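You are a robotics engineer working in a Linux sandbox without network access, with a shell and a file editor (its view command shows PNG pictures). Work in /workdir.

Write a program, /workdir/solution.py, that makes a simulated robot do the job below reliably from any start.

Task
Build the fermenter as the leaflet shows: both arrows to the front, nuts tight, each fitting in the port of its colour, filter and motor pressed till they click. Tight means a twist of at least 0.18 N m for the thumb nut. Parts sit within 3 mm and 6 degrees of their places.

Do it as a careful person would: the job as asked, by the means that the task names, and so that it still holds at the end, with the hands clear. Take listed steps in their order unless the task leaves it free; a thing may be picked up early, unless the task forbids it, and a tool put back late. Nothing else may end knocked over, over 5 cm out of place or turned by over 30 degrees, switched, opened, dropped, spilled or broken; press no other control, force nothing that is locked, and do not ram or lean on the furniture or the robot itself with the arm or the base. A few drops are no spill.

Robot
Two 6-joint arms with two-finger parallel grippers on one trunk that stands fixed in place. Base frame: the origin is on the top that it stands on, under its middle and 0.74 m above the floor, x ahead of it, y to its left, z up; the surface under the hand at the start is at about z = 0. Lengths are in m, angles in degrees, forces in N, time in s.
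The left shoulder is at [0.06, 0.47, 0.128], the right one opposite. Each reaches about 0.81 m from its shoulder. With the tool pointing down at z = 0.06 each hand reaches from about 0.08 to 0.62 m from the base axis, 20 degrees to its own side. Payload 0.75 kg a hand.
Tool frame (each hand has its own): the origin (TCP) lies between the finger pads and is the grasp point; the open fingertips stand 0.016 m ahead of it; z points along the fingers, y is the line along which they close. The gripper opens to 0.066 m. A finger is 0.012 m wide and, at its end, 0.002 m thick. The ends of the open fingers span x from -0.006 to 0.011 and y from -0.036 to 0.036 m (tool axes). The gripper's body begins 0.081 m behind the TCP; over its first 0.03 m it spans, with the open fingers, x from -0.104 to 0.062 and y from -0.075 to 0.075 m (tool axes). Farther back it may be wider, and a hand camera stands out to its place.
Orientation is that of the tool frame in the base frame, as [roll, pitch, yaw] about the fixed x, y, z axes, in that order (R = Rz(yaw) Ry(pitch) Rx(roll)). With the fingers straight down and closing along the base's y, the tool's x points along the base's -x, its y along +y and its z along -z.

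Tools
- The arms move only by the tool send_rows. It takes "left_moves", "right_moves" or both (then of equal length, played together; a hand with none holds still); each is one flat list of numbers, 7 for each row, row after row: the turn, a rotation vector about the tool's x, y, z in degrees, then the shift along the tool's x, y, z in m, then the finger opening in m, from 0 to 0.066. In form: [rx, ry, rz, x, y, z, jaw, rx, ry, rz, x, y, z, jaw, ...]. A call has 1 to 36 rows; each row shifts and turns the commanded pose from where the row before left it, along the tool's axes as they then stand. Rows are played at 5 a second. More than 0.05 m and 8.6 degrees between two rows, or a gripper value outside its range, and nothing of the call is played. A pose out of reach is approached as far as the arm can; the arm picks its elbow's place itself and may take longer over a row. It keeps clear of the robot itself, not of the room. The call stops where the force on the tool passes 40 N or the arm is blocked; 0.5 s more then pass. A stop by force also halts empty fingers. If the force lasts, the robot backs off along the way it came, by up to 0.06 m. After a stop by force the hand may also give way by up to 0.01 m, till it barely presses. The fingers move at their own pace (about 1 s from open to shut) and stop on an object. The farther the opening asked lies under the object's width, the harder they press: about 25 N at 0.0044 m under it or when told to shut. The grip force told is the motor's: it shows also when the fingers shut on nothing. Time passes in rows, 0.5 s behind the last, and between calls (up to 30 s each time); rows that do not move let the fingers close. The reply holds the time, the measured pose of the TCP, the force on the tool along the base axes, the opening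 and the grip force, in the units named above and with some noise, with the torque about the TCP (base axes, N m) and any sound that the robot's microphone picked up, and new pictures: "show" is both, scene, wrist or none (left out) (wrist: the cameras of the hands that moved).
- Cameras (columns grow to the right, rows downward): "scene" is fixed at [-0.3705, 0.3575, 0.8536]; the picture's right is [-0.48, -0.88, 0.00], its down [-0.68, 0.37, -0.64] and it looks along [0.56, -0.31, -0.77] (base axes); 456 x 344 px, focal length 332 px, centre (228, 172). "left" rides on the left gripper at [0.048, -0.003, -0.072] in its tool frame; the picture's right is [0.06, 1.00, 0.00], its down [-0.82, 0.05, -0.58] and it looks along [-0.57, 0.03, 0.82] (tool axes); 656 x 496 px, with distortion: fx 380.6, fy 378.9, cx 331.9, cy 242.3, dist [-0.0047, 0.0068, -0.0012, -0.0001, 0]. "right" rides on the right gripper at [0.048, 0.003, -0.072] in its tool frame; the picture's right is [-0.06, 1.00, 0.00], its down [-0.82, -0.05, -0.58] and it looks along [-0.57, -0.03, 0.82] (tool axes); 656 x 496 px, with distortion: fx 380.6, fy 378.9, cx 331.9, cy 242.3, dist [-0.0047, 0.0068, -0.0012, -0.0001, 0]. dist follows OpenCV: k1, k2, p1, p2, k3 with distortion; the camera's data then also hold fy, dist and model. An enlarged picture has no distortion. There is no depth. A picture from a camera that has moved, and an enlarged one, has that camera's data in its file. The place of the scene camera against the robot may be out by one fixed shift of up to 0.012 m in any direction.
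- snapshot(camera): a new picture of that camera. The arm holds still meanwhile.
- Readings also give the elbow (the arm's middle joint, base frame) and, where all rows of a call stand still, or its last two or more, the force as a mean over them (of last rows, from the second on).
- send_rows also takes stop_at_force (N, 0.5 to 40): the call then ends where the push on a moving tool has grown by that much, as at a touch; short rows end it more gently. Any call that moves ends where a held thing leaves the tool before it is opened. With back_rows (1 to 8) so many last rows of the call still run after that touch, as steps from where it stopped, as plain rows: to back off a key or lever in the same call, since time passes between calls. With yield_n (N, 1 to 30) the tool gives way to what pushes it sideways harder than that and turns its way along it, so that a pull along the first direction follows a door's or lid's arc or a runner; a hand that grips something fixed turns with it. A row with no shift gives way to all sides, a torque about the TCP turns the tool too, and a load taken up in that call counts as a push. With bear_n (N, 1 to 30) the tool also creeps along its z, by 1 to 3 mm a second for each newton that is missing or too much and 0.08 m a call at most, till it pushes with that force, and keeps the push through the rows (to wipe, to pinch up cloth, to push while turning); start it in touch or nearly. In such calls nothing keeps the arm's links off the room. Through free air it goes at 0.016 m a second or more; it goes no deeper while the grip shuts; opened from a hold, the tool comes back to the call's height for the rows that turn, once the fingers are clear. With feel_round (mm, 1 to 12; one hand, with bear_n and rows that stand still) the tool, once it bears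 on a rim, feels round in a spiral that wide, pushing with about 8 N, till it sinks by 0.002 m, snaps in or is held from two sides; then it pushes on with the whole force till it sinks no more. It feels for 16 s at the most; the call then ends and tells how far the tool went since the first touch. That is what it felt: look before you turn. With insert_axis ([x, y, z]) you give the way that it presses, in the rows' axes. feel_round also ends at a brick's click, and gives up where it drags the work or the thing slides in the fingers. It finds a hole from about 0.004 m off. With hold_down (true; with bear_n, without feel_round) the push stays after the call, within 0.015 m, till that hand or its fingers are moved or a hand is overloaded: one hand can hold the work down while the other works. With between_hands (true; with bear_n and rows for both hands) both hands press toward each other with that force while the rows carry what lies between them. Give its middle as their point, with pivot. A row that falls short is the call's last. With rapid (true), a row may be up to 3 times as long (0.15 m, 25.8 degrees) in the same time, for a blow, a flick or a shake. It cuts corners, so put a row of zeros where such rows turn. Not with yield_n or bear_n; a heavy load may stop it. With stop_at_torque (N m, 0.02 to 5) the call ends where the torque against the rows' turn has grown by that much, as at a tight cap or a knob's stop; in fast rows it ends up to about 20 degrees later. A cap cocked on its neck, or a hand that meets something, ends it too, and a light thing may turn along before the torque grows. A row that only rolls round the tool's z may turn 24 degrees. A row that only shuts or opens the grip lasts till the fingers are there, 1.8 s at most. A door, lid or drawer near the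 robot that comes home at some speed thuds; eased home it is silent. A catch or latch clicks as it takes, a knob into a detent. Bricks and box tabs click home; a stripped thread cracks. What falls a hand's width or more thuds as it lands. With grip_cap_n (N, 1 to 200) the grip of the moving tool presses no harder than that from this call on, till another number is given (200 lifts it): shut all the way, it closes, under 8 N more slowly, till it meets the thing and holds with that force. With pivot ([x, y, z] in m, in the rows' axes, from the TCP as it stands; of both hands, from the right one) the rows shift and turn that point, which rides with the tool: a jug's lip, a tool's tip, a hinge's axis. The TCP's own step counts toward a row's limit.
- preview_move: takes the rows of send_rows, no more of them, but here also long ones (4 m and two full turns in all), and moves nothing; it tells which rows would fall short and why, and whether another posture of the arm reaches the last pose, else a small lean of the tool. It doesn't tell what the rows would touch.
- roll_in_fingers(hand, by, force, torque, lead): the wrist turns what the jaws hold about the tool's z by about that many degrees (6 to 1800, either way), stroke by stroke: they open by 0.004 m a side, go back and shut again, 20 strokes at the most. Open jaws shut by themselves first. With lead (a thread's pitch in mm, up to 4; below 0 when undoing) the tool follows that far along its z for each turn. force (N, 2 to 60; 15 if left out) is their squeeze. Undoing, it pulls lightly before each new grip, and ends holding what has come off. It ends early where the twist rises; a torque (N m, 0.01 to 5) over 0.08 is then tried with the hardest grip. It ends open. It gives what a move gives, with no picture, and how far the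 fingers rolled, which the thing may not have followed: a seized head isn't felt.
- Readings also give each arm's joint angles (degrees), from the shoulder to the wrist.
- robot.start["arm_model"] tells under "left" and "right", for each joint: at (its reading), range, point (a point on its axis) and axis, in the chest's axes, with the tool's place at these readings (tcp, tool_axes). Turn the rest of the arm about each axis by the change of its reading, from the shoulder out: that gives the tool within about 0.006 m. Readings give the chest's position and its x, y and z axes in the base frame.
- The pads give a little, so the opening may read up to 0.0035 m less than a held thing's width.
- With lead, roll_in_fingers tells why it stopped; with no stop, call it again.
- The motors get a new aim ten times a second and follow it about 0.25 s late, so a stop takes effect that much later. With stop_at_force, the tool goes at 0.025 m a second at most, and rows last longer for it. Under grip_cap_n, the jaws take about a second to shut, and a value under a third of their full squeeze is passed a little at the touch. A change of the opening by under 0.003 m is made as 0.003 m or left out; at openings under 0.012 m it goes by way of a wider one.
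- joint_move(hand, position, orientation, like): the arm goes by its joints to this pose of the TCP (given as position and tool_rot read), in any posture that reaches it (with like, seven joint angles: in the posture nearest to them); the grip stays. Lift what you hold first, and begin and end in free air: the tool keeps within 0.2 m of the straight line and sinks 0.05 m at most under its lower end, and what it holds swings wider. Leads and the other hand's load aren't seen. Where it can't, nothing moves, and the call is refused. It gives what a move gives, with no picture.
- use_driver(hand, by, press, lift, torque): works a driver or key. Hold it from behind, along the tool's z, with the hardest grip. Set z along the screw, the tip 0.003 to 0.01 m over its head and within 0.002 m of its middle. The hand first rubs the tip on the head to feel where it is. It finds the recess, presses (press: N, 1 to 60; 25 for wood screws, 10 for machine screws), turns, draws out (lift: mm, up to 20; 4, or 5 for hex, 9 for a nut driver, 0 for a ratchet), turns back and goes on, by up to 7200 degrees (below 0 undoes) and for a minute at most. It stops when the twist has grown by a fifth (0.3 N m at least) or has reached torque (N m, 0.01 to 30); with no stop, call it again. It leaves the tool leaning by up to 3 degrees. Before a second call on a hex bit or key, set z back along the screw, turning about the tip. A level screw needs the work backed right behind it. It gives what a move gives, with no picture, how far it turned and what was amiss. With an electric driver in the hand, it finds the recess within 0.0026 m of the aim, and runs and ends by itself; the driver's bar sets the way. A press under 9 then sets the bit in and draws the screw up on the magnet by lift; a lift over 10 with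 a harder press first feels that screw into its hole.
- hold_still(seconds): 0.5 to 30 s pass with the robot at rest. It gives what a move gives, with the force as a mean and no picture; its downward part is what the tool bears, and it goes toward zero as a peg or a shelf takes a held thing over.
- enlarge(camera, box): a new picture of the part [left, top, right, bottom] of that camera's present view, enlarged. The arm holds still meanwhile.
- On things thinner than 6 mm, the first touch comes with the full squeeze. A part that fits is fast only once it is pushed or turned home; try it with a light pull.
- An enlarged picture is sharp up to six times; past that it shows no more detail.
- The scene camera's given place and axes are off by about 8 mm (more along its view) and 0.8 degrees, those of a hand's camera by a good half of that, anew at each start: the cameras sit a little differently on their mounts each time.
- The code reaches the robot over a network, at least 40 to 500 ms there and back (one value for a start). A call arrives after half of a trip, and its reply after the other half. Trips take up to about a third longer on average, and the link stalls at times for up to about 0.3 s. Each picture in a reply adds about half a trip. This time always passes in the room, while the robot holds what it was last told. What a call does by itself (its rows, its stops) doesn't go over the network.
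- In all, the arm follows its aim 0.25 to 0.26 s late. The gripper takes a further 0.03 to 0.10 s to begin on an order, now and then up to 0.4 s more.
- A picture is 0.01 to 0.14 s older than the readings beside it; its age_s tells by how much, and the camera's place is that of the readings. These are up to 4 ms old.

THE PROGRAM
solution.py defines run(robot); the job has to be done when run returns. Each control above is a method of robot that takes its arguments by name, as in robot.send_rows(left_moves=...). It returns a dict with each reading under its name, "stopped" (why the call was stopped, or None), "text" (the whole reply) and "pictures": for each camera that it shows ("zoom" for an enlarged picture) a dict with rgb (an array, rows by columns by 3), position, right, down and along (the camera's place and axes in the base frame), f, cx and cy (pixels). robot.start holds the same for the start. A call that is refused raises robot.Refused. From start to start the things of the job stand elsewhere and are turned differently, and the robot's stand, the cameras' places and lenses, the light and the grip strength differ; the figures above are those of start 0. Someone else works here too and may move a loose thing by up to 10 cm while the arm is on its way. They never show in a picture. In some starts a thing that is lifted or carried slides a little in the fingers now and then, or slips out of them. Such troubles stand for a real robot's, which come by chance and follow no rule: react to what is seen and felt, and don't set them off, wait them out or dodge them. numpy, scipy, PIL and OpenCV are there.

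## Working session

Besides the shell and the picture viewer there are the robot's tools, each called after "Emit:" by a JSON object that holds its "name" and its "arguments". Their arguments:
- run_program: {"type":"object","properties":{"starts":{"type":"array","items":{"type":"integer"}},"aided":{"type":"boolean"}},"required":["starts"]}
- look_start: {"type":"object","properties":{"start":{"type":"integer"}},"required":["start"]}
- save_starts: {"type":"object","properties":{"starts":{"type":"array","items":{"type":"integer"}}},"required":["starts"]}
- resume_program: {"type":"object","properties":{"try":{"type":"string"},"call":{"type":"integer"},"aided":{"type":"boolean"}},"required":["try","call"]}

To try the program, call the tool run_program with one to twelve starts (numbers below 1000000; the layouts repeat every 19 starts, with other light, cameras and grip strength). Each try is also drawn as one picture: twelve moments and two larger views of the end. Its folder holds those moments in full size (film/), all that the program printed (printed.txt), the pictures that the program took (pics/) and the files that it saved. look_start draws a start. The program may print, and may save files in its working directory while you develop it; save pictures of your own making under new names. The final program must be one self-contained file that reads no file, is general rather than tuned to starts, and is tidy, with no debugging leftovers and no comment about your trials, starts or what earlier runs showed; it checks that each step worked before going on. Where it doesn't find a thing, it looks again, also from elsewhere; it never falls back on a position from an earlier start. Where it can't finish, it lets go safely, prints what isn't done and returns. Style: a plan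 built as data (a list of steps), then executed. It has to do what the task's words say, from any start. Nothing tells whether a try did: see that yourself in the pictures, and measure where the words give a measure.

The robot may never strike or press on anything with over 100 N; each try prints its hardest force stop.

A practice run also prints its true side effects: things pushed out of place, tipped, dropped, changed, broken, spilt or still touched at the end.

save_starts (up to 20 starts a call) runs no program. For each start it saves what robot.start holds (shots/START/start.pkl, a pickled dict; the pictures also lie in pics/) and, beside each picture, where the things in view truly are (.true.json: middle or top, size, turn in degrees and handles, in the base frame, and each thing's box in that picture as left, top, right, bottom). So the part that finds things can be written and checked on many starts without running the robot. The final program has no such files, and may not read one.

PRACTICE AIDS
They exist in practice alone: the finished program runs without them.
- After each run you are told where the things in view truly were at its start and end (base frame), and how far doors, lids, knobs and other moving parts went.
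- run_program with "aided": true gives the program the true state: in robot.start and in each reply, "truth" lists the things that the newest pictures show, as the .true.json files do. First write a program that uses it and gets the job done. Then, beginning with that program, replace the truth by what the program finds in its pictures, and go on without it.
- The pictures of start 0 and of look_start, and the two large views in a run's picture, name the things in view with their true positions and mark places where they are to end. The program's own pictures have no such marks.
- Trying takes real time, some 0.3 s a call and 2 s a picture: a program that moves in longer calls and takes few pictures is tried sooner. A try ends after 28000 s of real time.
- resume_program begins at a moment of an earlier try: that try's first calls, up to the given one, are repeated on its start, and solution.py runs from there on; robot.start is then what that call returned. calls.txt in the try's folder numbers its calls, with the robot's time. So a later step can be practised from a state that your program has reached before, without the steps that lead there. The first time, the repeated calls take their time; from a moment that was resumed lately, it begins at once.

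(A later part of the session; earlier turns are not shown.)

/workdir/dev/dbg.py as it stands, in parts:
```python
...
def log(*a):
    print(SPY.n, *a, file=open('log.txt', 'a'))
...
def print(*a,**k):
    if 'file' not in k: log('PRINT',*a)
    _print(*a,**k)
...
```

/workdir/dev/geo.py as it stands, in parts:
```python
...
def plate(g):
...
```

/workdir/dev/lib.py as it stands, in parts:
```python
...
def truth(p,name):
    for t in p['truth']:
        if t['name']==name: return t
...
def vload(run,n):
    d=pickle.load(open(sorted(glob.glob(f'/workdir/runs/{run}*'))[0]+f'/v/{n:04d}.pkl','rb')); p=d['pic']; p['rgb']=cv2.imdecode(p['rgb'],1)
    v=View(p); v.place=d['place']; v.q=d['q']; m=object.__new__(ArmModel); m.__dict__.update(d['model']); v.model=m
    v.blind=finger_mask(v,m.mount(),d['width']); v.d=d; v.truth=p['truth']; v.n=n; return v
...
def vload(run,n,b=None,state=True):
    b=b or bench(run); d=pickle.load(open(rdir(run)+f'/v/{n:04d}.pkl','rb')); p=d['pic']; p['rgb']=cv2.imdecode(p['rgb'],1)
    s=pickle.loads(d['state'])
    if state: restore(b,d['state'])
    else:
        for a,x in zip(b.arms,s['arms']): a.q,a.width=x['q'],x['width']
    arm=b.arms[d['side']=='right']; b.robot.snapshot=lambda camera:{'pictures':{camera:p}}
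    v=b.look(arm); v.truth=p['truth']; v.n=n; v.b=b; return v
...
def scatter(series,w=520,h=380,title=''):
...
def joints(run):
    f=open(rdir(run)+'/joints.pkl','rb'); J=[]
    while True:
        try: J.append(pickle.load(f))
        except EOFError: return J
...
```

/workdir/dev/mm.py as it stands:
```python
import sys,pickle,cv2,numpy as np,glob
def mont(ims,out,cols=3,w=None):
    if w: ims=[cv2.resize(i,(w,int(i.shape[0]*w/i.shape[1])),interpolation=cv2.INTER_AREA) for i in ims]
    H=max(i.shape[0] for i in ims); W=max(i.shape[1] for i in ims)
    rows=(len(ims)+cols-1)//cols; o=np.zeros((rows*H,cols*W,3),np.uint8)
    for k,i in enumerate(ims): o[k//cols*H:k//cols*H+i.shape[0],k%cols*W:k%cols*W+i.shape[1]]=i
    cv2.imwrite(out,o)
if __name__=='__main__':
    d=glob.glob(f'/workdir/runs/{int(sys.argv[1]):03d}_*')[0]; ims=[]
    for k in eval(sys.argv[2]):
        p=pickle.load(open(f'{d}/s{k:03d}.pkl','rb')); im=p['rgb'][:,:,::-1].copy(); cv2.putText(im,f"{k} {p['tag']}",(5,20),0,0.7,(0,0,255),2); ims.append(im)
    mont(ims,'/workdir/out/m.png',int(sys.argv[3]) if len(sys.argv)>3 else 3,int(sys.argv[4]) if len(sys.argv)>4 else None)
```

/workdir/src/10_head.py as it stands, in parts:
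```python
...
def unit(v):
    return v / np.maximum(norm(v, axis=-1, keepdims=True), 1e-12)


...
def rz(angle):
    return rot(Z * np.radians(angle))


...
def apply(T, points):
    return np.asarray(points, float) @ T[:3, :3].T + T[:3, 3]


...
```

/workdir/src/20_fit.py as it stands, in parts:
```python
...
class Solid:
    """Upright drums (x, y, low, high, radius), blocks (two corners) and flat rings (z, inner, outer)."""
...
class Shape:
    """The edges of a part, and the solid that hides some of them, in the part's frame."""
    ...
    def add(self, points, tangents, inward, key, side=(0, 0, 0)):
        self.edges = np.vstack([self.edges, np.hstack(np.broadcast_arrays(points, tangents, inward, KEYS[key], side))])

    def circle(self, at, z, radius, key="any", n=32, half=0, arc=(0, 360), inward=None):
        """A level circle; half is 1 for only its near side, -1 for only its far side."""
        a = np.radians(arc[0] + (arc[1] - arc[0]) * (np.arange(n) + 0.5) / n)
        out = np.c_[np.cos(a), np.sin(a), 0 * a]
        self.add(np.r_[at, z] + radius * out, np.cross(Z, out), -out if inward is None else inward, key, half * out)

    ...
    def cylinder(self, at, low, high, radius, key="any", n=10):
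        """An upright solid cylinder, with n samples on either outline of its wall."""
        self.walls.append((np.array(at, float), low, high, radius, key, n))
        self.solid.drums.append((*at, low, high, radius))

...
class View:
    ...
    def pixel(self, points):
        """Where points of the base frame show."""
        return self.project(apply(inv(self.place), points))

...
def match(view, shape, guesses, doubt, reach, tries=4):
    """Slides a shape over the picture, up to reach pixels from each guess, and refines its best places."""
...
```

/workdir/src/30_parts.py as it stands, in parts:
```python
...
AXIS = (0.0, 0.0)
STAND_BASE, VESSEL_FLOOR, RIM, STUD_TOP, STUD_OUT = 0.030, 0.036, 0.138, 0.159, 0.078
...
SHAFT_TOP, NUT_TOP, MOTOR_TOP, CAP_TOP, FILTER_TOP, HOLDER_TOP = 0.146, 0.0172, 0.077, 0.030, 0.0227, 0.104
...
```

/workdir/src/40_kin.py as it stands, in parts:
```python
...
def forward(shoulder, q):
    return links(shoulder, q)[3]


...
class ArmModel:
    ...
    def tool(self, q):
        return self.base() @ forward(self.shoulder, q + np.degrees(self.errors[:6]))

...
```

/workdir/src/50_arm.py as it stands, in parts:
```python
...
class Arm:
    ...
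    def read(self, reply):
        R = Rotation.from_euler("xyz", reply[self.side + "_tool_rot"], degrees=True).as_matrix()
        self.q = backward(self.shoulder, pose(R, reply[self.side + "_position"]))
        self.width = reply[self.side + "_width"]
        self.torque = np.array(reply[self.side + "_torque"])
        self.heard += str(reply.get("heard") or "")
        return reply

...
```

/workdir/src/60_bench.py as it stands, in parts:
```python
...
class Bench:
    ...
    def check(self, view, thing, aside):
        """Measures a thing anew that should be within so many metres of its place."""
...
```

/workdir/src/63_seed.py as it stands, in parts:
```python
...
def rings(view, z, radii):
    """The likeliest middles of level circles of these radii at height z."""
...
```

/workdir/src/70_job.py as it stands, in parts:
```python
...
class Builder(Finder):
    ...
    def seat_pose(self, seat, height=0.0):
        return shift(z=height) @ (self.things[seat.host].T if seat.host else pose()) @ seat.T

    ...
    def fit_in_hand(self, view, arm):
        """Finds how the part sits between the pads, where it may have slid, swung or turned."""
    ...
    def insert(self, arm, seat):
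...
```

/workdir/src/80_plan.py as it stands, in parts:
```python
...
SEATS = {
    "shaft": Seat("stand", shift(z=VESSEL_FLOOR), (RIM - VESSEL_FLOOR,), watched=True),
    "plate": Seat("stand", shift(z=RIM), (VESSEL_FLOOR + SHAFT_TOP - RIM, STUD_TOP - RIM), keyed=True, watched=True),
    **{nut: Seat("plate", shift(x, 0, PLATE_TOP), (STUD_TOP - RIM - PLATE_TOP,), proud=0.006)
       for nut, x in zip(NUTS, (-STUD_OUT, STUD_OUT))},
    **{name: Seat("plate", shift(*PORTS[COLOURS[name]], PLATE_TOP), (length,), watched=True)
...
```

```bash
cd /workdir && sed -n 80,97p src/30_parts.py; sed -n 80,92p src_old7/30_parts.py; grep -n "NUT_TOP =" src/*.py; grep -n "NUT_TOP" src/30_parts.py | head -3; for d in runs/03[4-9]_* runs/04[2-9]_*; do [ -d $d/v ] && echo -n "$(basename $d):$(ls $d/v/*.pkl 2>/dev/null | wc -l) "; done; echo; cat src/20_fit.py
```

```text
def nut_shape():
    shape, neck = Shape(), 0.0052
    shape.cylinder(AXIS, neck, NUT_TOP, 0.0137, "brass", 6)
    shape.cylinder(AXIS, 0, neck, 0.0077, "brass", 4)
    for z in (neck, NUT_TOP):
        shape.circle(AXIS, z, 0.0133, "brass", 64, half=-1)
        shape.circle(AXIS, z, 0.0133, n=48, half=1)
        shape.solid.rings.append((z, 0, 0.03))  # the shiny wall counts only where it is seen from the side
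    for z in (0, neck):
        shape.circle(AXIS, z, 0.0077, n=24, half=1)
    for z in (0, NUT_TOP):
        shape.circle(AXIS, z, 0.0032, n=20)
    return shape


def motor_shape():


def nut_shape():
    shape = Shape()
    shape.cylinder(AXIS, 0.0058, NUT_TOP, 0.0136, "brass", 4)
    shape.circle(AXIS, NUT_TOP, 0.0133, "brass", 64, half=-1)
    shape.circle(AXIS, NUT_TOP, 0.0133, n=48, half=1)
    shape.circle(AXIS, 0.0058, 0.0136, "brass", 64, half=1)
    for z in (0, NUT_TOP):
        shape.circle(AXIS, z, 0.0033, n=20)
    shape.solid = Solid(rings=[(NUT_TOP, 0.0027, 0.05)])
    return shape

8:SHAFT_TOP, NUT_TOP, MOTOR_TOP, CAP_TOP, FILTER_TOP, HOLDER_TOP = 0.146, 0.0172, 0.077, 0.030, 0.0227, 0.104
84:    shape.cylinder(AXIS, neck, NUT_TOP, 0.0137, "brass", 6)
86:    for z in (neck, NUT_TOP):
034_start37:27 034_start38:74 034_start45:78 034_start58:32 034_start59:77 034_start60:31 034_start61:70 034_start63:75 034_start65:79 034_start66:81 034_start67:79 034_start68:79 035_start37:77 035_start58:84 035_start60:78 035_start61:78 035_start62:79 035_start69:81 035_start70:95 035_start71:83 035_start72:76 035_start73:81 035_start74:40 035_start87:89 036_start58:22 036_start61:21 036_start62:21 036_start72:22 036_start74:29 036_start87:21 037_start37:261 037_start58:290 037_start60:171 037_start61:261 037_start62:262 037_start72:255 038_start37:76 038_start58:60 038_start60:88 038_start61:90 038_start62:64 038_start72:55 039_start76:79 039_start77:79 039_start78:78 039_start79:78 039_start80:78 039_start81:81 039_start82:79 039_start83:84 039_start84:78 039_start85:80 039_start86:81 039_start88:83 042_start100:88 042_start107:80 042_start112:81 042_start115:89 042_start119:77 042_start121:79 042_start130:86 042_start131:92 042_start132:78 042_start133:82 042_start138:83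 042_start141:80 045_start0:170 045_start11:51 045_start14:50 045_start3:49 045_start5:63 045_start7:157 046_start15:60 046_start18:111 046_start2:68 046_start8:128 047_start15:72 047_start18:71 047_start2:91 047_start8:97 049_start181:93 049_start187:83 049_start188:87 
# --------------------------------------------------------------- edge models

# The step in Lab colour that is met on going into a face of each kind.
KEYS = {
    "any": (0, 0, 0), "dark": (-1, 0, 0), "bright": (1, 0, 0),
    "red": (0, 0.85, 0.53), "green": (0, -0.87, 0.5), "blue": (0, 0.25, -0.97),
    "yellow": (0, 0, 1), "brass": (0, 0.22, 0.97), "teal": (0, -0.93, -0.36),
}


class Solid:
    """Upright drums (x, y, low, high, radius), blocks (two corners) and flat rings (z, inner, outer)."""

    def __init__(self, drums=(), blocks=(), rings=()):
        self.drums, self.blocks, self.rings = list(drums), list(blocks), list(rings)

    def hides(self, points, eye, margin):
        """Which points lie behind or in the solid, grown by margin."""
        ray = eye - points
        ray[np.abs(ray) < 1e-9] = 1e-9
        hidden = np.zeros(len(points), bool)
        for *at, low, high, radius in self.drums:
            ends = (np.array([[low - margin], [high + margin]]) - points[:, 2]) / ray[:, 2]
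            first, last = np.maximum(ends.min(0), 0), np.minimum(ends.max(0), 1)
            off = points[:, :2] - at
            nearest = np.clip(-np.sum(off * ray[:, :2], 1) / np.sum(ray[:, :2] ** 2, 1), first, last)
            hidden |= (first < last) & (norm(off + nearest[:, None] * ray[:, :2], axis=1) < radius + margin)
        for low, high in self.blocks:
            ends = (np.array([np.subtract(low, margin), np.add(high, margin)])[:, None] - points) / ray
            hidden |= np.maximum(ends.min(0).max(1), 0) < np.minimum(ends.max(0).min(1), 1)
        for z, inner, outer in self.rings:
            t = (z - points[:, 2]) / ray[:, 2]
            r = norm(points[:, :2] + t[:, None] * ray[:, :2], axis=1)
            hidden |= (t > 1e-3) & (t < 1) & (r > inner - margin) & (r < outer + margin)
        return hidden

    def distance(self, points):
        gaps = [np.stack([np.hypot(points[..., 0] - x, points[..., 1] - y) - radius,
                          np.abs(points[..., 2] - (low + high) / 2) - (high - low) / 2], -1)
                for x, y, low, high, radius in self.drums]
        gaps += [np.maximum(low - points, points - high) for low, high in self.blocks]
        return np.min([norm(np.maximum(gap, 0), axis=-1) + np.minimum(gap.max(-1), 0) for gap in gaps], axis=0)

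    def balls(self):
        """Balls (x, y, z, radius) that fill the drums."""
        balls = []
        for x, y, low, high, radius in self.drums:
            size = min(radius, (high - low) / 2)
            for z in np.linspace(low + size, high - size, 1 + int(np.ceil((high - low - 2 * size) / 0.012))):
                for a in np.linspace(0, 2 * np.pi, 1 + int(np.ceil(12 * (1 - size / radius))), endpoint=False):
                    balls.append((x + (radius - size) * np.cos(a), y + (radius - size) * np.sin(a), z, size))
        return np.array(balls)


class Shape:
    """The edges of a part, and the solid that hides some of them, in the part's frame."""

    def __init__(self):
        self.edges = np.zeros((0, 15))  # point, tangent, way into the keyed face, key, side from which it shows
        self.walls, self.solid = [], Solid()

    def add(self, points, tangents, inward, key, side=(0, 0, 0)):
        self.edges = np.vstack([self.edges, np.hstack(np.broadcast_arrays(points, tangents, inward, KEYS[key], side))])

    def circle(self, at, z, radius, key="any", n=32, half=0, arc=(0, 360), inward=None):
        """A level circle; half is 1 for only its near side, -1 for only its far side."""
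        a = np.radians(arc[0] + (arc[1] - arc[0]) * (np.arange(n) + 0.5) / n)
        out = np.c_[np.cos(a), np.sin(a), 0 * a]
        self.add(np.r_[at, z] + radius * out, np.cross(Z, out), -out if inward is None else inward, key, half * out)

    def line(self, a, b, key="any", n=10, up=Z):
        """A straight edge; seen from above, its keyed face lies on its left."""
        a, b = np.array(a, float), np.array(b, float)
        along = unit(b - a)
        self.add(a + np.outer((np.arange(n) + 0.5) / n, b - a), along, np.cross(up, along), key)

    def cylinder(self, at, low, high, radius, key="any", n=10):
        """An upright solid cylinder, with n samples on either outline of its wall."""
        self.walls.append((np.array(at, float), low, high, radius, key, n))
        self.solid.drums.append((*at, low, high, radius))

    def outline(self, eye):
        """The edge samples that a camera at eye can see."""
        rows = [self.edges]
        for at, low, high, radius, key, n in self.walls:
            to_eye = eye[:2] - at
            opening = np.arccos(min(1.0, radius / max(norm(to_eye), 1e-9)))
            for side in (-1, 1):
                a = np.arctan2(to_eye[1], to_eye[0]) + side * opening
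                out = np.array([np.cos(a), np.sin(a), 0])
                row = np.tile(np.r_[np.r_[at, 0] + radius * out, Z, -out, KEYS[key], 0, 0, 0], (n, 1))
                row[:, 2] = low + (high - low) * (np.arange(n) + 0.5) / max(n, 1)
                rows.append(row)
        edges = np.vstack(rows)
        facing = np.sum((eye - edges[:, :3]) * edges[:, 12:], axis=1) >= 0
        return edges[facing & ~self.solid.hides(edges[:, :3], eye, -0.0003)]


class View:
    """One picture, free of distortion, ready for edge searches."""

    def __init__(self, picture):
        f = picture["f"]
        self.K = np.array([[f, 0, picture["cx"] - 0.5], [0, picture.get("fy", f), picture["cy"] - 0.5], [0, 0, 1]])
        self.rgb = np.ascontiguousarray(picture["rgb"], np.uint8)
        if picture.get("dist") is not None:
            self.rgb = cv2.undistort(self.rgb, self.K, np.array(picture["dist"], float))
        self.size = np.array(self.rgb.shape[1::-1])
        self.lab = cv2.cvtColor(cv2.GaussianBlur(self.rgb.astype(np.float32) / 255, (0, 0), 0.8), cv2.COLOR_RGB2Lab)
        self.fine = [cv2.Sobel(self.lab, -1, 1 - k, k, scale=1 / 8) for k in (0, 1)]
        self.coarse = [cv2.GaussianBlur(slope, (0, 0), 1.5) for slope in self.fine]
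        axes = np.array([picture["right"], picture["down"], picture["along"]], float).T
        self.told = pose(Rotation.from_matrix(axes).as_matrix(), picture["position"])
        self.place = self.told
        self.blind = np.zeros(self.rgb.shape[:2], bool)
        self.screens = []  # solids that may stand in front, each with the camera's pose in its frame

    def project(self, points):
        points = np.asarray(points, float)
        return points[..., :2] / np.maximum(points[..., 2:], 1e-3) * np.diag(self.K)[:2] + self.K[:2, 2]

    def ray(self, pixel):
        pixel = np.asarray(pixel, float)
        flat = (pixel - self.K[:2, 2]) / np.diag(self.K)[:2]
        return unit(np.concatenate([flat, np.ones(flat.shape[:-1] + (1,))], axis=-1))

    def pixel(self, points):
        """Where points of the base frame show."""
        return self.project(apply(inv(self.place), points))

    def ground(self, pixel, z):
        """The point of the base frame at height z that a pixel shows."""
        ray = self.ray(pixel) @ self.place[:3, :3].T
        return self.place[:3, 3] + ray * (z - self.place[2, 3]) / np.minimum(ray[..., 2:], -1e-3)

    def shows(self, pixels):
        inside = np.all((pixels > 3) & (pixels < self.size - 4), axis=-1)
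        at = np.clip(np.rint(pixels), 0, self.size - 1).astype(int)
        return inside & ~self.blind[at[..., 1], at[..., 0]]

    def unhidden(self, points):
        """Which points of the camera's frame show in the picture, with nothing in front."""
        seen = (points[:, 2] > 0.02) & self.shows(self.project(points))
        for screen, into in self.screens:
            seen &= ~screen.hides(apply(into, points), into[:3, 3], 0.0015)
        return seen

    def sees(self, point):
        return self.unhidden(apply(inv(self.place), [point]))[0]

    def samples(self, shape, T):
        """Visible edge samples of a shape at pose T: point, pixel, inward normal, key."""
        edges = shape.outline(inv(T)[:3, 3])
        edges = edges[self.unhidden(apply(T, edges[:, :3]))]
        points = apply(T, edges[:, :3])
        pixels = self.project(points)
        along = self.project(points + 1e-4 * edges[:, 3:6] @ T[:3, :3].T) - pixels
        inward = self.project(points + 1e-4 * edges[:, 6:9] @ T[:3, :3].T) - pixels
        normals = unit(along[:, ::-1] * (1, -1))
        normals[np.sum(normals * inward, 1) < 0] *= -1
        return edges[:, :3], pixels, normals, edges[:, 9:12]

    def steps(self, slopes, pixels, normals, keys, stretch):
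        """How sharply the colour steps as keyed along a stretch of edge, for several pixels of each sample."""
        along, across = (normals[:, ::-1] * (1, -1))[:, None], 0
        for offset in stretch:
            at = (pixels + offset * along).astype(np.float32)
            for slope, share in zip(slopes, normals.T.astype(np.float32) / len(stretch)):
                across += cv2.remap(slope, at, None, cv2.INTER_LINEAR) * share[:, None, None]
        keyed = np.einsum("nmc,nc->nm", across, keys.astype(np.float32))
        return np.where(keys.any(1)[:, None], np.maximum(keyed, 0), np.abs(across[..., 0])) * self.shows(pixels)


class Fit:
    """A shape's pose in a camera's frame, with how well the picture bears it out."""

    def __init__(self, T, weight=np.zeros((6, 6)), hits=0, count=0):
        self.T, self.weight, self.hits, self.count = T, weight, hits, count
        self.share = hits / max(count, 1)

    def merit(self):
        return self.hits * self.share ** 2

    def good(self, share=0.5, hits=25):
        return self.share >= share and self.hits >= hits

    def refuted(self):
        """Whether enough of the shape is in view to tell that it isn't there."""
        return self.count >= 20 and self.share < 0.3 or self.count >= 60 and self.share < 0.4


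def sensitivity(view, T, points, normals):
    """Pixels that each sample moves along its normal for a twist of the shape."""
    seen = apply(T, points)
    pull = normals * np.diag(view.K)[:2] / seen[:, 2:]
    pull = np.c_[pull, -np.sum(pull * seen[:, :2], 1) / seen[:, 2]] @ T[:3, :3]
    return np.c_[np.cross(points, pull), pull]


def nearest_edges(view, pixels, normals, keys, width):
    """For each sample, the offset of the likeliest edge along its normal, and its strength."""
    offsets = np.arange(-2.5 * width - 1, 2.5 * width + 1.01, 0.5)
    line = pixels[:, None] + offsets[:, None] * normals[:, None]
    step = view.steps(view.fine, line, normals, keys, (-3, -1.5, 0, 1.5, 3))
    before, here, after = step[:, :-2], step[:, 1:-1], step[:, 2:]
    strength = here ** 2 / (here ** 2 + 2.0 ** 2) * ((here > before) & (here >= after) & (here > 0.6))
    best = np.arange(len(pixels)), np.argmax(strength * np.exp(-0.5 * (offsets[1:-1] / width) ** 2), axis=1)
    bend = np.minimum(before[best] - 2 * here[best] + after[best], -1e-6)
    return offsets[1:-1][best[1]] + np.clip(0.25 * (before[best] - after[best]) / bend, -0.25, 0.25), strength[best]


def refine(view, shape, guess, doubt, T, widths=(6, 4, 3, 2, 2, 1.4, 1, 1, 0.8)):
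    """Pulls a shape from T onto the picture's edges; doubt is the guess's covariance in the camera's frame."""
    prior = inv(carry(inv(guess), doubt))
    for width in widths:
        points, pixels, normals, keys = view.samples(shape, T)
        if len(points) < 8:
            return Fit(guess)
        offset, strength = nearest_edges(view, pixels, normals, keys, width)
        J, away, step = sensitivity(view, T, points, normals), twist(inv(guess) @ T), np.zeros(6)
        for _ in range(4):
            trust = np.sqrt(strength) / (1 + ((offset - J @ step) / width) ** 2) ** 2 / (1.5 * width) ** 2
            weight = (J.T * trust) @ J
            step = np.linalg.solve(weight + prior, (J.T * trust) @ offset - prior @ away)
        T = T @ untwist(step)
    hits = np.sum((np.abs(offset - J @ step) < 0.9) & (strength > 0.2))
    return Fit(T, weight, int(hits), len(points))


def match(view, shape, guesses, doubt, reach, tries=4):
    """Slides a shape over the picture, up to reach pixels from each guess, and refines its best places."""
    line = 2.5 * np.arange(-round(reach / 2.5), round(reach / 2.5) + 1)
    moves, places = np.stack(np.meshgrid(line, line), -1).reshape(-1, 2), []
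    for guess in guesses:
        _, pixels, normals, keys = view.samples(shape, guess)
        if len(pixels) < 8:
            continue
        some, middle = slice(None, None, 1 + len(pixels) // 200), pixels.mean(0)
        step = view.steps(view.coarse, pixels[some, None] + moves, normals[some], keys[some], (-2, 2))
        score = (np.mean(step / (step + 1.2), 0) - 0.2) * len(pixels) ** 0.3
        for _ in range(tries):
            move = moves[np.argmax(score)]
            places.append((score.max(), guess, middle, move))
            score[norm(moves - move, axis=1) < 7] = -9
    fits = [refine(view, shape, guess, doubt, pose(guess, swing(view.ray(at), view.ray(at + move)) @ guess[:3, 3]))
            for score, guess, at, move in sorted(places, key=lambda place: -place[0])[:tries] if score > -9]
    return max(fits, key=Fit.merit, default=Fit(guesses[0]))
```

```bash
cd /workdir && cat > dev/n8.py <<'EOF'
"""bias of the nut's in-hand fit, for shape variants"""
exec(open('/workdir/dev/lib.py').read())
def old():
    shape = Shape()
    shape.cylinder(AXIS, 0.0058, NUT_TOP, 0.0136, "brass", 4)
    shape.circle(AXIS, NUT_TOP, 0.0133, "brass", 64, half=-1)
    shape.circle(AXIS, NUT_TOP, 0.0133, n=48, half=1)
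    shape.circle(AXIS, 0.0058, 0.0136, "brass", 64, half=1)
    for z in (0, NUT_TOP): shape.circle(AXIS, z, 0.0033, n=20)
    shape.solid = Solid(rings=[(NUT_TOP, 0.0027, 0.05)])
    return shape
def var(neck=0.0052,wall=0.0137,far=0.0133,near=0.0133,hole=0.0032,nw=6,low=None,lowkey='any',ring=0.03,top=NUT_TOP):
    shape=Shape()
    shape.cylinder(AXIS, neck, top, wall, "brass", nw)
    shape.cylinder(AXIS, 0, neck, 0.0077, "brass", 4)
    for z in (neck, top):
        shape.circle(AXIS, z, far, "brass", 64, half=-1)
        shape.circle(AXIS, z, (low or near) if z==neck else near, lowkey if z==neck else 'any', n=48, half=1)
        shape.solid.rings.append((z, 0, ring))
    for z in (0, neck): shape.circle(AXIS, z, 0.0077, n=24, half=1)
    for z in (0, top): shape.circle(AXIS, z, hole, n=20)
    return shape
def cases():
    for f in sorted(glob.glob('/workdir/runs/0[34][24569]_*/log.txt')+glob.glob('/workdir/runs/047_*/log.txt')):
        run=f.split('/')[-2]; L=open(f).read().split('\n'); seen={}
        if run<'034': continue
        for a,l in zip(L,L[1:]):
            m=re.match(r'(\d+) +hand . (\w+ nut)',l)
            if m and re.match(m[1]+r' +fit . plate',a):
                seen[m[2]]=seen.get(m[2],0)+1
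                if seen[m[2]]<=2: yield run,int(m[1])
def evaluate(V,every=1):
    out={k:[] for k in V}
    for run,n in list(cases())[::every]:
        try: v=vload(run,n)
        except Exception as e: continue
        b=v.b; arm=v.arm; plate=b.things['plate']
        try: b.check(v,plate,0.001)
        except Trouble: continue
        tp=truth({'truth':v.truth},'head plate'); held=arm.held
        if not tp: continue
        ep=plate.T[:3,3]-np.r_[tp['centre'][:2],RIM]
        for k,s in V.items():
            arm.held=held; arm.part.shape=s; f=b.fit_in_hand(v,arm); N=arm.tool()@arm.held; c=apply(N,0.0086*Z)
            t=min((t for t in v.truth if t['name']=='thumb nut'),key=lambda t:norm(c-t['centre']))
            y=unit(arm.tool()[:3,1]*(1,1,0)); x=np.cross(y,-Z); e=c-t['centre']-ep
            out[k].append([e@x*1e3,e@y*1e3,e[2]*1e3,np.degrees(N[:3,2]@x),t['tilt'],f.share,f.count])
    for k,o in out.items():
        o=np.array(o); print(f'{k:10s}',len(o),'median',np.median(o,0).round(2),'spread',(1.48*np.median(abs(o-np.median(o,0)),0)).round(2),'vs first',np.median(o-np.array(out[next(iter(out))]),0)[:4].round(2))
    return out
if __name__=='__main__':
    evaluate(dict(old=old(),new=var(),low136=var(low=0.0136),lowbrass=var(low=0.0136,lowkey='brass'),neck58=var(neck=0.0058,low=0.0136,lowkey='brass'),hole33=var(hole=0.0033),big=var(far=0.0135,near=0.0135)))
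EOF
time python dev/n8.py
```

```text
old        152 median [ 0.19  0.04  0.05  0.09  0.    0.91 59.  ] spread [0.63 0.66 0.51 0.55 0.   0.05 4.44] vs first [0. 0. 0. 0.]
new        152 median [ 0.32  0.07  0.17 -0.25  0.    0.91 58.  ] spread [0.65 0.65 0.51 0.58 0.   0.05 2.96] vs first [ 0.12 -0.01  0.14 -0.22]
low136     152 median [ 0.3   0.07  0.17 -0.25  0.    0.91 58.  ] spread [0.62 0.65 0.51 0.58 0.   0.05 2.96] vs first [ 0.11 -0.    0.13 -0.22]
lowbrass   152 median [ 0.3   0.07  0.17 -0.25  0.    0.91 58.  ] spread [0.66 0.65 0.51 0.58 0.   0.05 2.96] vs first [ 0.11 -0.    0.13 -0.22]
neck58     152 median [ 0.35  0.06  0.18 -0.26  0.    0.91 58.  ] spread [0.63 0.65 0.52 0.6  0.   0.05 2.96] vs first [ 0.12 -0.    0.14 -0.23]
hole33     152 median [ 0.23  0.04  0.08 -0.21  0.    0.92 59.  ] spread [0.64 0.65 0.5  0.65 0.   0.05 2.96] vs first [0. 0. 0. 0.]
big        152 median [-0.05  0.08 -0.84 -0.4   0.    0.89 58.5 ] spread [0.57 0.65 0.47 0.51 0.   0.07 2.22] vs first [-0.31  0.04 -0.87 -0.43]
real	7m47.813s
user	7m48.241s
sys	0m0.812s
```

```bash
cd /workdir && cat > dev/n9.py <<'EOF'
"""where nuts went on, and where not, in the hand's level axes"""
exec(open('/workdir/dev/lib.py').read())
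R=[]
for f in sorted(glob.glob('/workdir/runs/0[34][24569]_*/log.txt')+glob.glob('/workdir/runs/047_*/log.txt')):
    run=f.split('/')[-2]
    if run<'039': continue
    L=open(f).read().split('\n'); J={j[0]:j for j in joints(run)}; k=-1; on=False; zs=None
    for a,l in zip(L,L[1:]):
        if ' way ' in l: k=-1
        m=re.match(r'(\d+) +fit . \w+ nut.*ERR\[(.*?)\]',l)
        if m: zs=float(m[2].split()[2])
        m=re.match(r'(\d+) +hand . (\w+ nut) \S+ \[(.*?)\]',l)
        if m and re.match(m[1]+r' +fit . plate',a):
            k+=1; on=True; tips=[]; cnt=int(re.search(r'plate (\d+)/',a)[1])
        m=re.match(r'(\d+) +\w+ tip\[(.*?)\].* w([\d.]+)',l)
        if on and m: tips.append(np.array(m[2].split(),float)); n=int(m[1]); w=float(m[3])
        if on and 'lowered' in l:
            on=False; T=forward(np.zeros(3),J[n][3]); y=unit(T[:3,1]*(1,1,0)); x=np.cross(y,-Z)
            i=next((i for i,t in enumerate(tips) if t[2]<14.5),len(tips)-1)
            p=rz(-90)@tips[i]+rz(137*k)@X*0.5*np.sqrt(k); p0=rz(-90)@tips[i-1]+rz(137*k)@X*0.5*np.sqrt(k)
            R.append((run>'045',k,'True' in l,p@x,p@y,p0@x,p0@y,cnt,zs,w*1000,np.degrees(np.arccos(-T[2,2])),tips[-1][2],run))
ims=[]
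for new in (0,1):
    A=np.array([r[:-1] for r in R if r[0]==new],float); ok=A[:,2]>0
    print(new,len(A),ok.sum(),'ok mean',A[ok,3:].mean(0).round(2),'fail mean',A[~ok,3:].mean(0).round(2),'later ok',A[ok&(A[:,1]>0),3:5].mean(0).round(2))
    ims.append(scatter([(A[~ok,3],A[~ok,4]),(A[ok,3],A[ok,4]),([-2.5,2.5],[-2.5,2.5])],500,500,['old','new'][new]))
cv2.imwrite('/workdir/out/m.png',np.hstack(ims))
for r in R:
    if r[1] or not r[2]: print(r[-1],np.array(r[1:-1],float).round(1))
EOF
python dev/n9.py
```

```text
0 58 48 ok mean [  0.08  -0.02  -0.06  -0.05 121.62   0.8   24.56  12.83   6.11] fail mean [  0.19  -0.04  -0.    -0.04 123.8    1.14  24.27  17.14  12.05] later ok [0.33 0.13]
1 47 29 ok mean [  0.11  -0.11   0.01   0.04 107.45   0.9   24.68  18.54   6.02] fail mean [-0.51 -0.46 -0.01 -0.1  53.06  0.21 24.3  25.33 12.37] later ok [-0.02 -0.04]
039_start77 [  0.    0.   -0.7  -0.3   0.1  -0.1 210.    0.6  24.1  11.5  10.2]
039_start77 [  1.    1.    0.5  -0.3   0.2  -0.5 206.    0.6  24.1  11.2   5.5]
039_start78 [ 0.   0.   0.4  0.  -0.1 -0.3 78.   1.2 24.1 27.6 11. ]
039_start78 [ 1.   1.  -1.1 -0.1 -0.2 -0.  98.   1.2 24.1 27.7  5.8]
039_start81 [  0.    0.    0.1   0.9  -0.5  -0.2 143.    0.5  24.1   1.9  12.8]
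039_start81 [  1.    1.    0.2  -1.    0.2  -0.5 130.    0.5  24.1   2.2   5.8]
039_start85 [  0.    0.    1.5  -0.6   0.3  -0.1 124.    2.   24.1  30.9  13. ]
039_start85 [  1.    0.    1.2  -1.3   0.1   0.  109.    2.   24.1  30.5  12.1]
039_start85 [  2.    1.    1.5   0.2   0.5  -0.7 101.    2.   24.1  28.5   5.1]
039_start88 [  0.    0.    0.9   0.3   0.3   0.1 145.    0.9  24.1   1.3  12.8]
039_start88 [  1.    1.   -0.6  -0.1   0.1  -0.5 143.    0.9  24.1   0.6   5.6]
042_start112 [  0.    0.    0.2   0.3  -0.4  -0.  138.    1.5  24.1  24.5   9.8]
042_start112 [  1.    1.    0.1   1.5  -0.3   0.8 153.    1.5  24.1  24.9   5.8]
042_start131 [  1.    1.    0.4   0.7  -0.    0.6 131.    1.8  24.2  27.6   6.7]
042_start133 [ 0.   0.   0.2 -0.1  0.1 -0.  94.   1.6 24.  33.6 13. ]
042_start133 [ 1.   1.  -0.1  1.2 -1.1 -1.1 90.   1.6 24.  31.8  6.1]
042_start141 [  0.    0.   -2.2  -0.    0.1  -0.1 138.    0.4  24.1   5.3  12.6]
042_start141 [  1.    1.    0.8  -0.3   0.6   0.  142.    0.4  24.1   7.3   5.1]
042_start141 [ 0.   0.   0.3  0.3 -0.1  0.3 59.   0.7 25.9  4.3 13.2]
042_start141 [ 1.   1.   1.7 -0.4  0.1  0.1 53.   0.7 25.9  3.   6. ]
045_start14 [ 0.   0.  -1.3 -1.9  0.1 -0.4 32.  -0.3 24.1 50.  11.6]
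045_start14 [ 1.   0.  -0.6 -2.3  0.3 -1.2 17.  -0.3 24.1 51.2 12.6]
045_start14 [ 2.   0.  -0.2 -1.6 -1.  -0.2 30.  -0.3 24.1 50.4 10.6]
045_start14 [ 3.   1.  -1.4 -0.3  0.7  0.3 25.  -0.3 24.1 50.7  5.7]
045_start5 [ 0.   0.  -1.6  0.8  0.3  0.3 29.  -0.5 24.4 47.6 11.7]
045_start5 [ 1.   0.  -1.7 -2.   0.5 -0.4 19.  -0.5 24.4 47.  12. ]
045_start5 [ 2.   0.  -1.7 -0.5 -0.5 -0.1 19.  -0.5 24.4 46.5 11.8]
045_start5 [ 3.   0.  -0.8  0.6  0.2  0.8 20.  -0.5 24.4 47.3 12.2]
045_start5 [ 4.   0.  -0.1 -1.   0.4 -1.  23.  -0.5 24.4 47.  12.4]
045_start5 [ 5.   1.  -2.   2.1 -0.8  2.9 27.  -0.5 24.4 46.4  5.3]
046_start8 [  0.    0.    0.    0.5  -0.3   0.3 143.    0.3  26.    4.4  12.7]
046_start8 [  1.    1.    0.1  -1.1   0.3  -0.2 143.    0.3  26.    3.9   5.8]
047_start8 [ 0.   0.   0.6 -0.3  0.  -0.2 49.   0.6 24.   5.7 13.1]
047_start8 [ 1.   0.   0.4 -0.1  0.5  0.  61.   0.6 24.   5.  13.2]
047_start8 [ 2.   0.  -1.2 -0.3 -1.2 -0.4 58.   0.6 24.   4.8 13.1]
047_start8 [ 3.   0.   0.5  1.1  0.5  1.  58.   0.6 24.   4.8 13.3]
047_start8 [ 4.   1.   0.6 -1.4  0.6 -1.  61.   0.6 24.   4.   5.9]
049_start181 [  0.    0.   -2.   -0.7  -0.3   0.1 141.    1.1  24.    3.2  10.3]
049_start181 [  1.    1.    1.5  -0.5   0.5  -0.2 140.    1.1  24.   18.1   5.9]
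049_start181 [ 0.   0.   0.5  0.2  0.3  0.2 48.   0.5 24.3  2.9 12.4]
049_start181 [ 1.   0.   0.  -0.6  0.9 -0.5 56.   0.5 24.3  3.6 13.4]
049_start181 [ 2.   0.  -0.8 -0.4 -1.2 -0.2 50.   0.5 24.3  3.1 13. ]
049_start181 [ 3.   1.   1.7  0.6  0.1  0.4 52.   0.5 24.3  2.5  6.4]
049_start187 [  0.    0.    0.8   0.3   0.3   0.3 102.    1.9  24.2  31.2  13.3]
049_start187 [ 1.   1.  -0.7  0.3 -0.7  0.6 90.   1.9 24.2 29.7  6.8]
```

View /workdir/out/m.png

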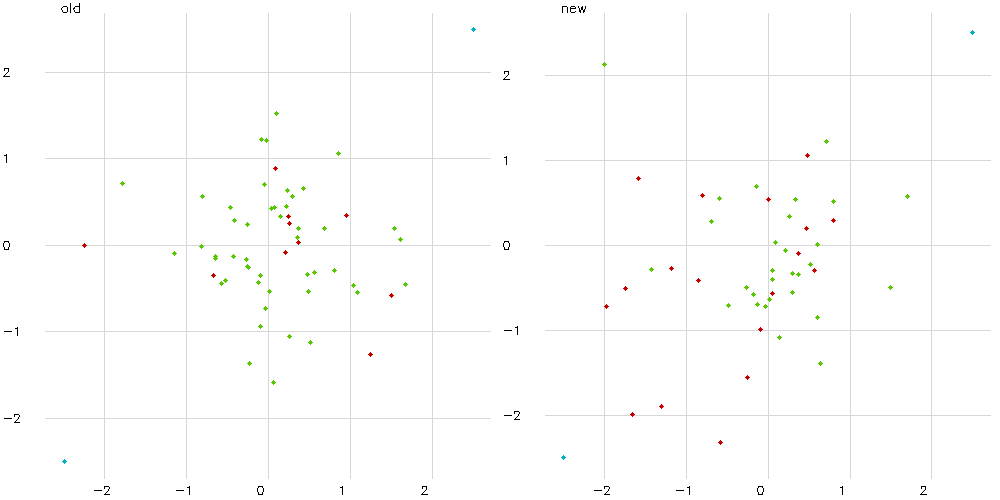

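```bash
cd /workdir && sed -n 1,62p src/30_parts.py && cat > /tmp/s.py <<'EOF'
import sys; sys.path.insert(0,'/workdir/dev')
from n8 import *
ims=[]; done=set(); C=list(cases())[::-1]
for run,n in C:
    if len(ims)>=30: break
    v=vload(run,n); b=v.b; key=(run,v.arm.part.name)
    if key in done: continue
    done.add(key)
    S=b.seat_pose(SEATS[v.arm.part.name]); c=v.pixel(apply(S,0.006*Z))
    im=cv2.resize(cv2.getRectSubPix(v.rgb[:,:,::-1].copy(),(70,70),tuple(c.tolist())),(280,280),interpolation=cv2.INTER_CUBIC)
    cv2.putText(im,f'{run[1:3]}_{run[9:]} {n}',(4,16),0,0.5,(255,0,255),1); ims.append(im)
cv2.imwrite('/workdir/out/m.png',np.vstack([np.hstack(ims[i:i+6]) for i in range(0,30,6)]))
EOF
python /tmp/s.py
```

```text
# ----------------------------------------------------------------- the parts
# Each part has its axis along z. The stand's and the plate's arrows point along
# -y. A fitting has its origin where its collar rests on the plate or holder.

AXIS = (0.0, 0.0)
STAND_BASE, VESSEL_FLOOR, RIM, STUD_TOP, STUD_OUT = 0.030, 0.036, 0.138, 0.159, 0.078
PLATE_TOP, BOSS_TOP, PORT_OUT = 0.008, 0.034, 0.034
SHAFT_TOP, NUT_TOP, MOTOR_TOP, CAP_TOP, FILTER_TOP, HOLDER_TOP = 0.146, 0.0172, 0.077, 0.030, 0.0227, 0.104
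PORTS = {colour: rz(angle)[:2, 0] * PORT_OUT
         for colour, angle in dict(yellow=18, dark=90, green=162, red=234, blue=306).items()}
SLOTS = {name: np.array([0.055 * i, 0.028 * j]) for name, (i, j) in dict(
    red=(1, 1), blue=(0, 1), green=(-1, -1), yellow=(0, -1), filter=(1, -1), condenser=(-1, 1)).items()}
NUTS = ("first nut", "second nut")
COLOURS = dict(green="green", yellow="yellow", blue="blue", red="red", condenser="dark", filter="bright",
               motor="teal", **dict.fromkeys(NUTS, "brass"))
RODS = dict(yellow=(0.080, 0.003), blue=(0.085, 0.006), red=(0.085, 0.006), green=(0.090, 0.003),
            condenser=(0.020, 0.006))  # length and radius


def add_arrow(shape, tip, z):
    corners = [(0, -tip, z), (0.009, 0.012 - tip, z), (-0.009, 0.012 - tip, z)]
    for k in range(3):
        shape.line(corners[k - 1], corners[k], "dark", 6)


def add_flange(shape, top, lug_end, lug_side):
    """The round flange with two lugs that the stand and the plate share."""
    for side in (0, 180):
        shape.circle(AXIS, top, 0.06, n=44, arc=(side + 13, side + 167))
        lug = np.array([[0.061, -lug_side, top], [lug_end, -lug_side, top],
                        [lug_end, lug_side, top], [0.061, lug_side, top]]) @ rz(side).T
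        for a, b in zip(lug, lug[1:]):
            shape.line(a, b, n=8)
        shape.solid.blocks.append((lug.min(0) - 0.008 * Z, lug.max(0)))


def stand_shape():
    shape = Shape()
    corners = np.array([[-0.095, -0.08, 0], [0.095, -0.08, 0], [0.095, 0.08, 0], [-0.095, 0.08, 0]])
    for a, b in zip(corners, np.roll(corners, -1, 0)):
        points, along = a + np.outer(np.linspace(0.06, 0.94, 24), b - a), unit(b - a)
        inward = np.cross(Z, along)
        shape.add(points + 0.0008 * inward + STAND_BASE * Z, along, inward, "bright", inward)
    add_arrow(shape, 0.074, STAND_BASE)
    add_flange(shape, RIM, 0.086, 0.008)
    shape.cylinder(AXIS, STAND_BASE, RIM - 0.016, 0.052, n=0)
    shape.circle(AXIS, RIM, 0.051, n=48, half=-1)
    shape.circle(AXIS, RIM - 0.003, 0.048, n=64)
    shape.solid.rings += [(RIM, 0.051, 0.06), (RIM - 0.003, 0.048, 0.06), (RIM - 0.008, 0.048, 0.06)]
    for x in (-STUD_OUT, STUD_OUT):
        shape.cylinder((x, 0), STAND_BASE, RIM - 0.008, 0.006, n=14)
        shape.circle((x, 0), STAND_BASE, 0.006, n=10, half=1)
        shape.cylinder((x, 0), RIM, STUD_TOP - 0.002, 0.003, n=5)
    return shape


def plate_shape():
    shape = Shape()
    for colour, bore in dict(yellow=0.0034, dark=0.0073, green=0.0032, red=0.0061, blue=0.0061).items():
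        shape.circle(PORTS[colour], PLATE_TOP, 0.0133, colour, 40)
        shape.circle(PORTS[colour], PLATE_TOP, bore, n=14)
    add_flange(shape, PLATE_TOP, 0.090, 0.012)
```

View /workdir/out/m.png

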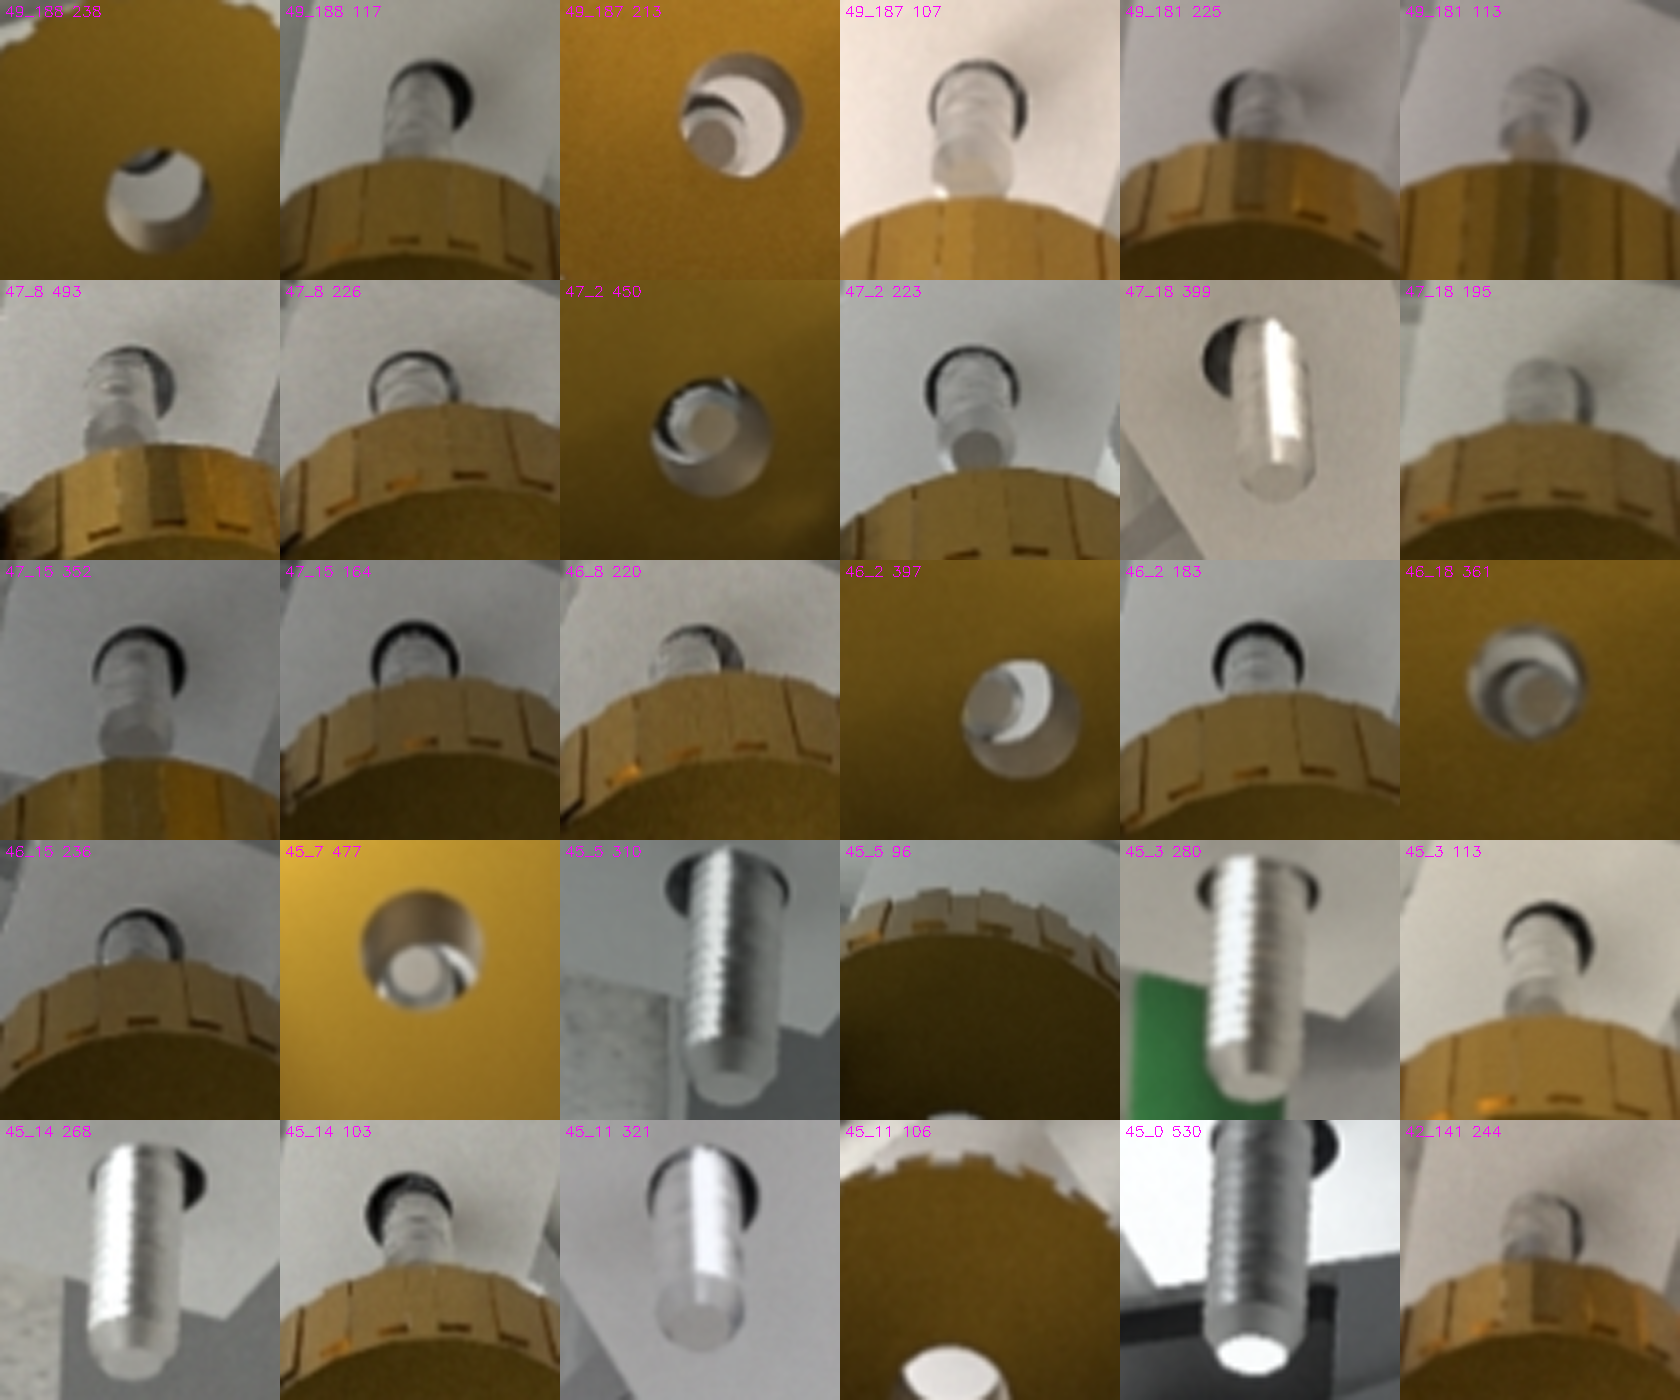

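```bash
cd /workdir && cat > /tmp/n.py <<'EOF'
s=open('/workdir/dev/n7.py').read()
exec(s[:s.index('def line')].replace('>0.24','>0.3'))
P=[(-0.095,0,-0.119)]
def lobe(x): q=apply(x[1],P)[0]; return norm(q[:2]),q[2]
seen=set()
for x in bad:
    k=x[3].split('#')[0]
    if k not in seen: seen.add(k); print('bad',x[3],round(x[0]*1000),np.round(lobe(x),3))
seen=set()
for x in sorted(ok,key=lambda x:lobe(x)[0]):
    k=(round(lobe(x)[0]*100),round(lobe(x)[1]*25))
    if k not in seen and lobe(x)[0]<0.13: seen.add(k); print('ok',x[3],np.round(lobe(x),3))
print(len({x[3].split('#')[0] for x in ok}),[len({x[3].split('#')[0] for x in ok if lobe(x)[0]<d}) for d in (0.1,0.11,0.115,0.12,0.13)])
EOF
python /tmp/n.py
```

```text
bad 046_start18#91 13 [0.264 0.157]
bad 037_start62#240 15 [0.133 0.192]
bad 027_start45#592 -21 [0.205 0.099]
bad 049_start187#554 57 [0.109 0.112]
bad 042_start130#576 55 [0.108 0.111]
bad 046_start15#346 11 [0.286 0.113]
ok 034_start65#577 [0.087 0.126]
ok 039_start84#498 [0.087 0.163]
ok 042_start141#538 [0.099 0.202]
ok 042_start130#573 [0.1   0.141]
ok 049_start187#553 [0.101 0.139]
ok 042_start130#578 [0.106 0.158]
ok 042_start130#577 [0.107 0.111]
ok 027_start35#588 [0.118 0.161]
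ok 027_start35#593 [0.124 0.122]
ok 027_start35#591 [0.125 0.123]
ok 027_start35#586 [0.126 0.202]
ok 042_start107#514 [0.13 0.17]
117 [3, 6, 6, 7, 8]
```

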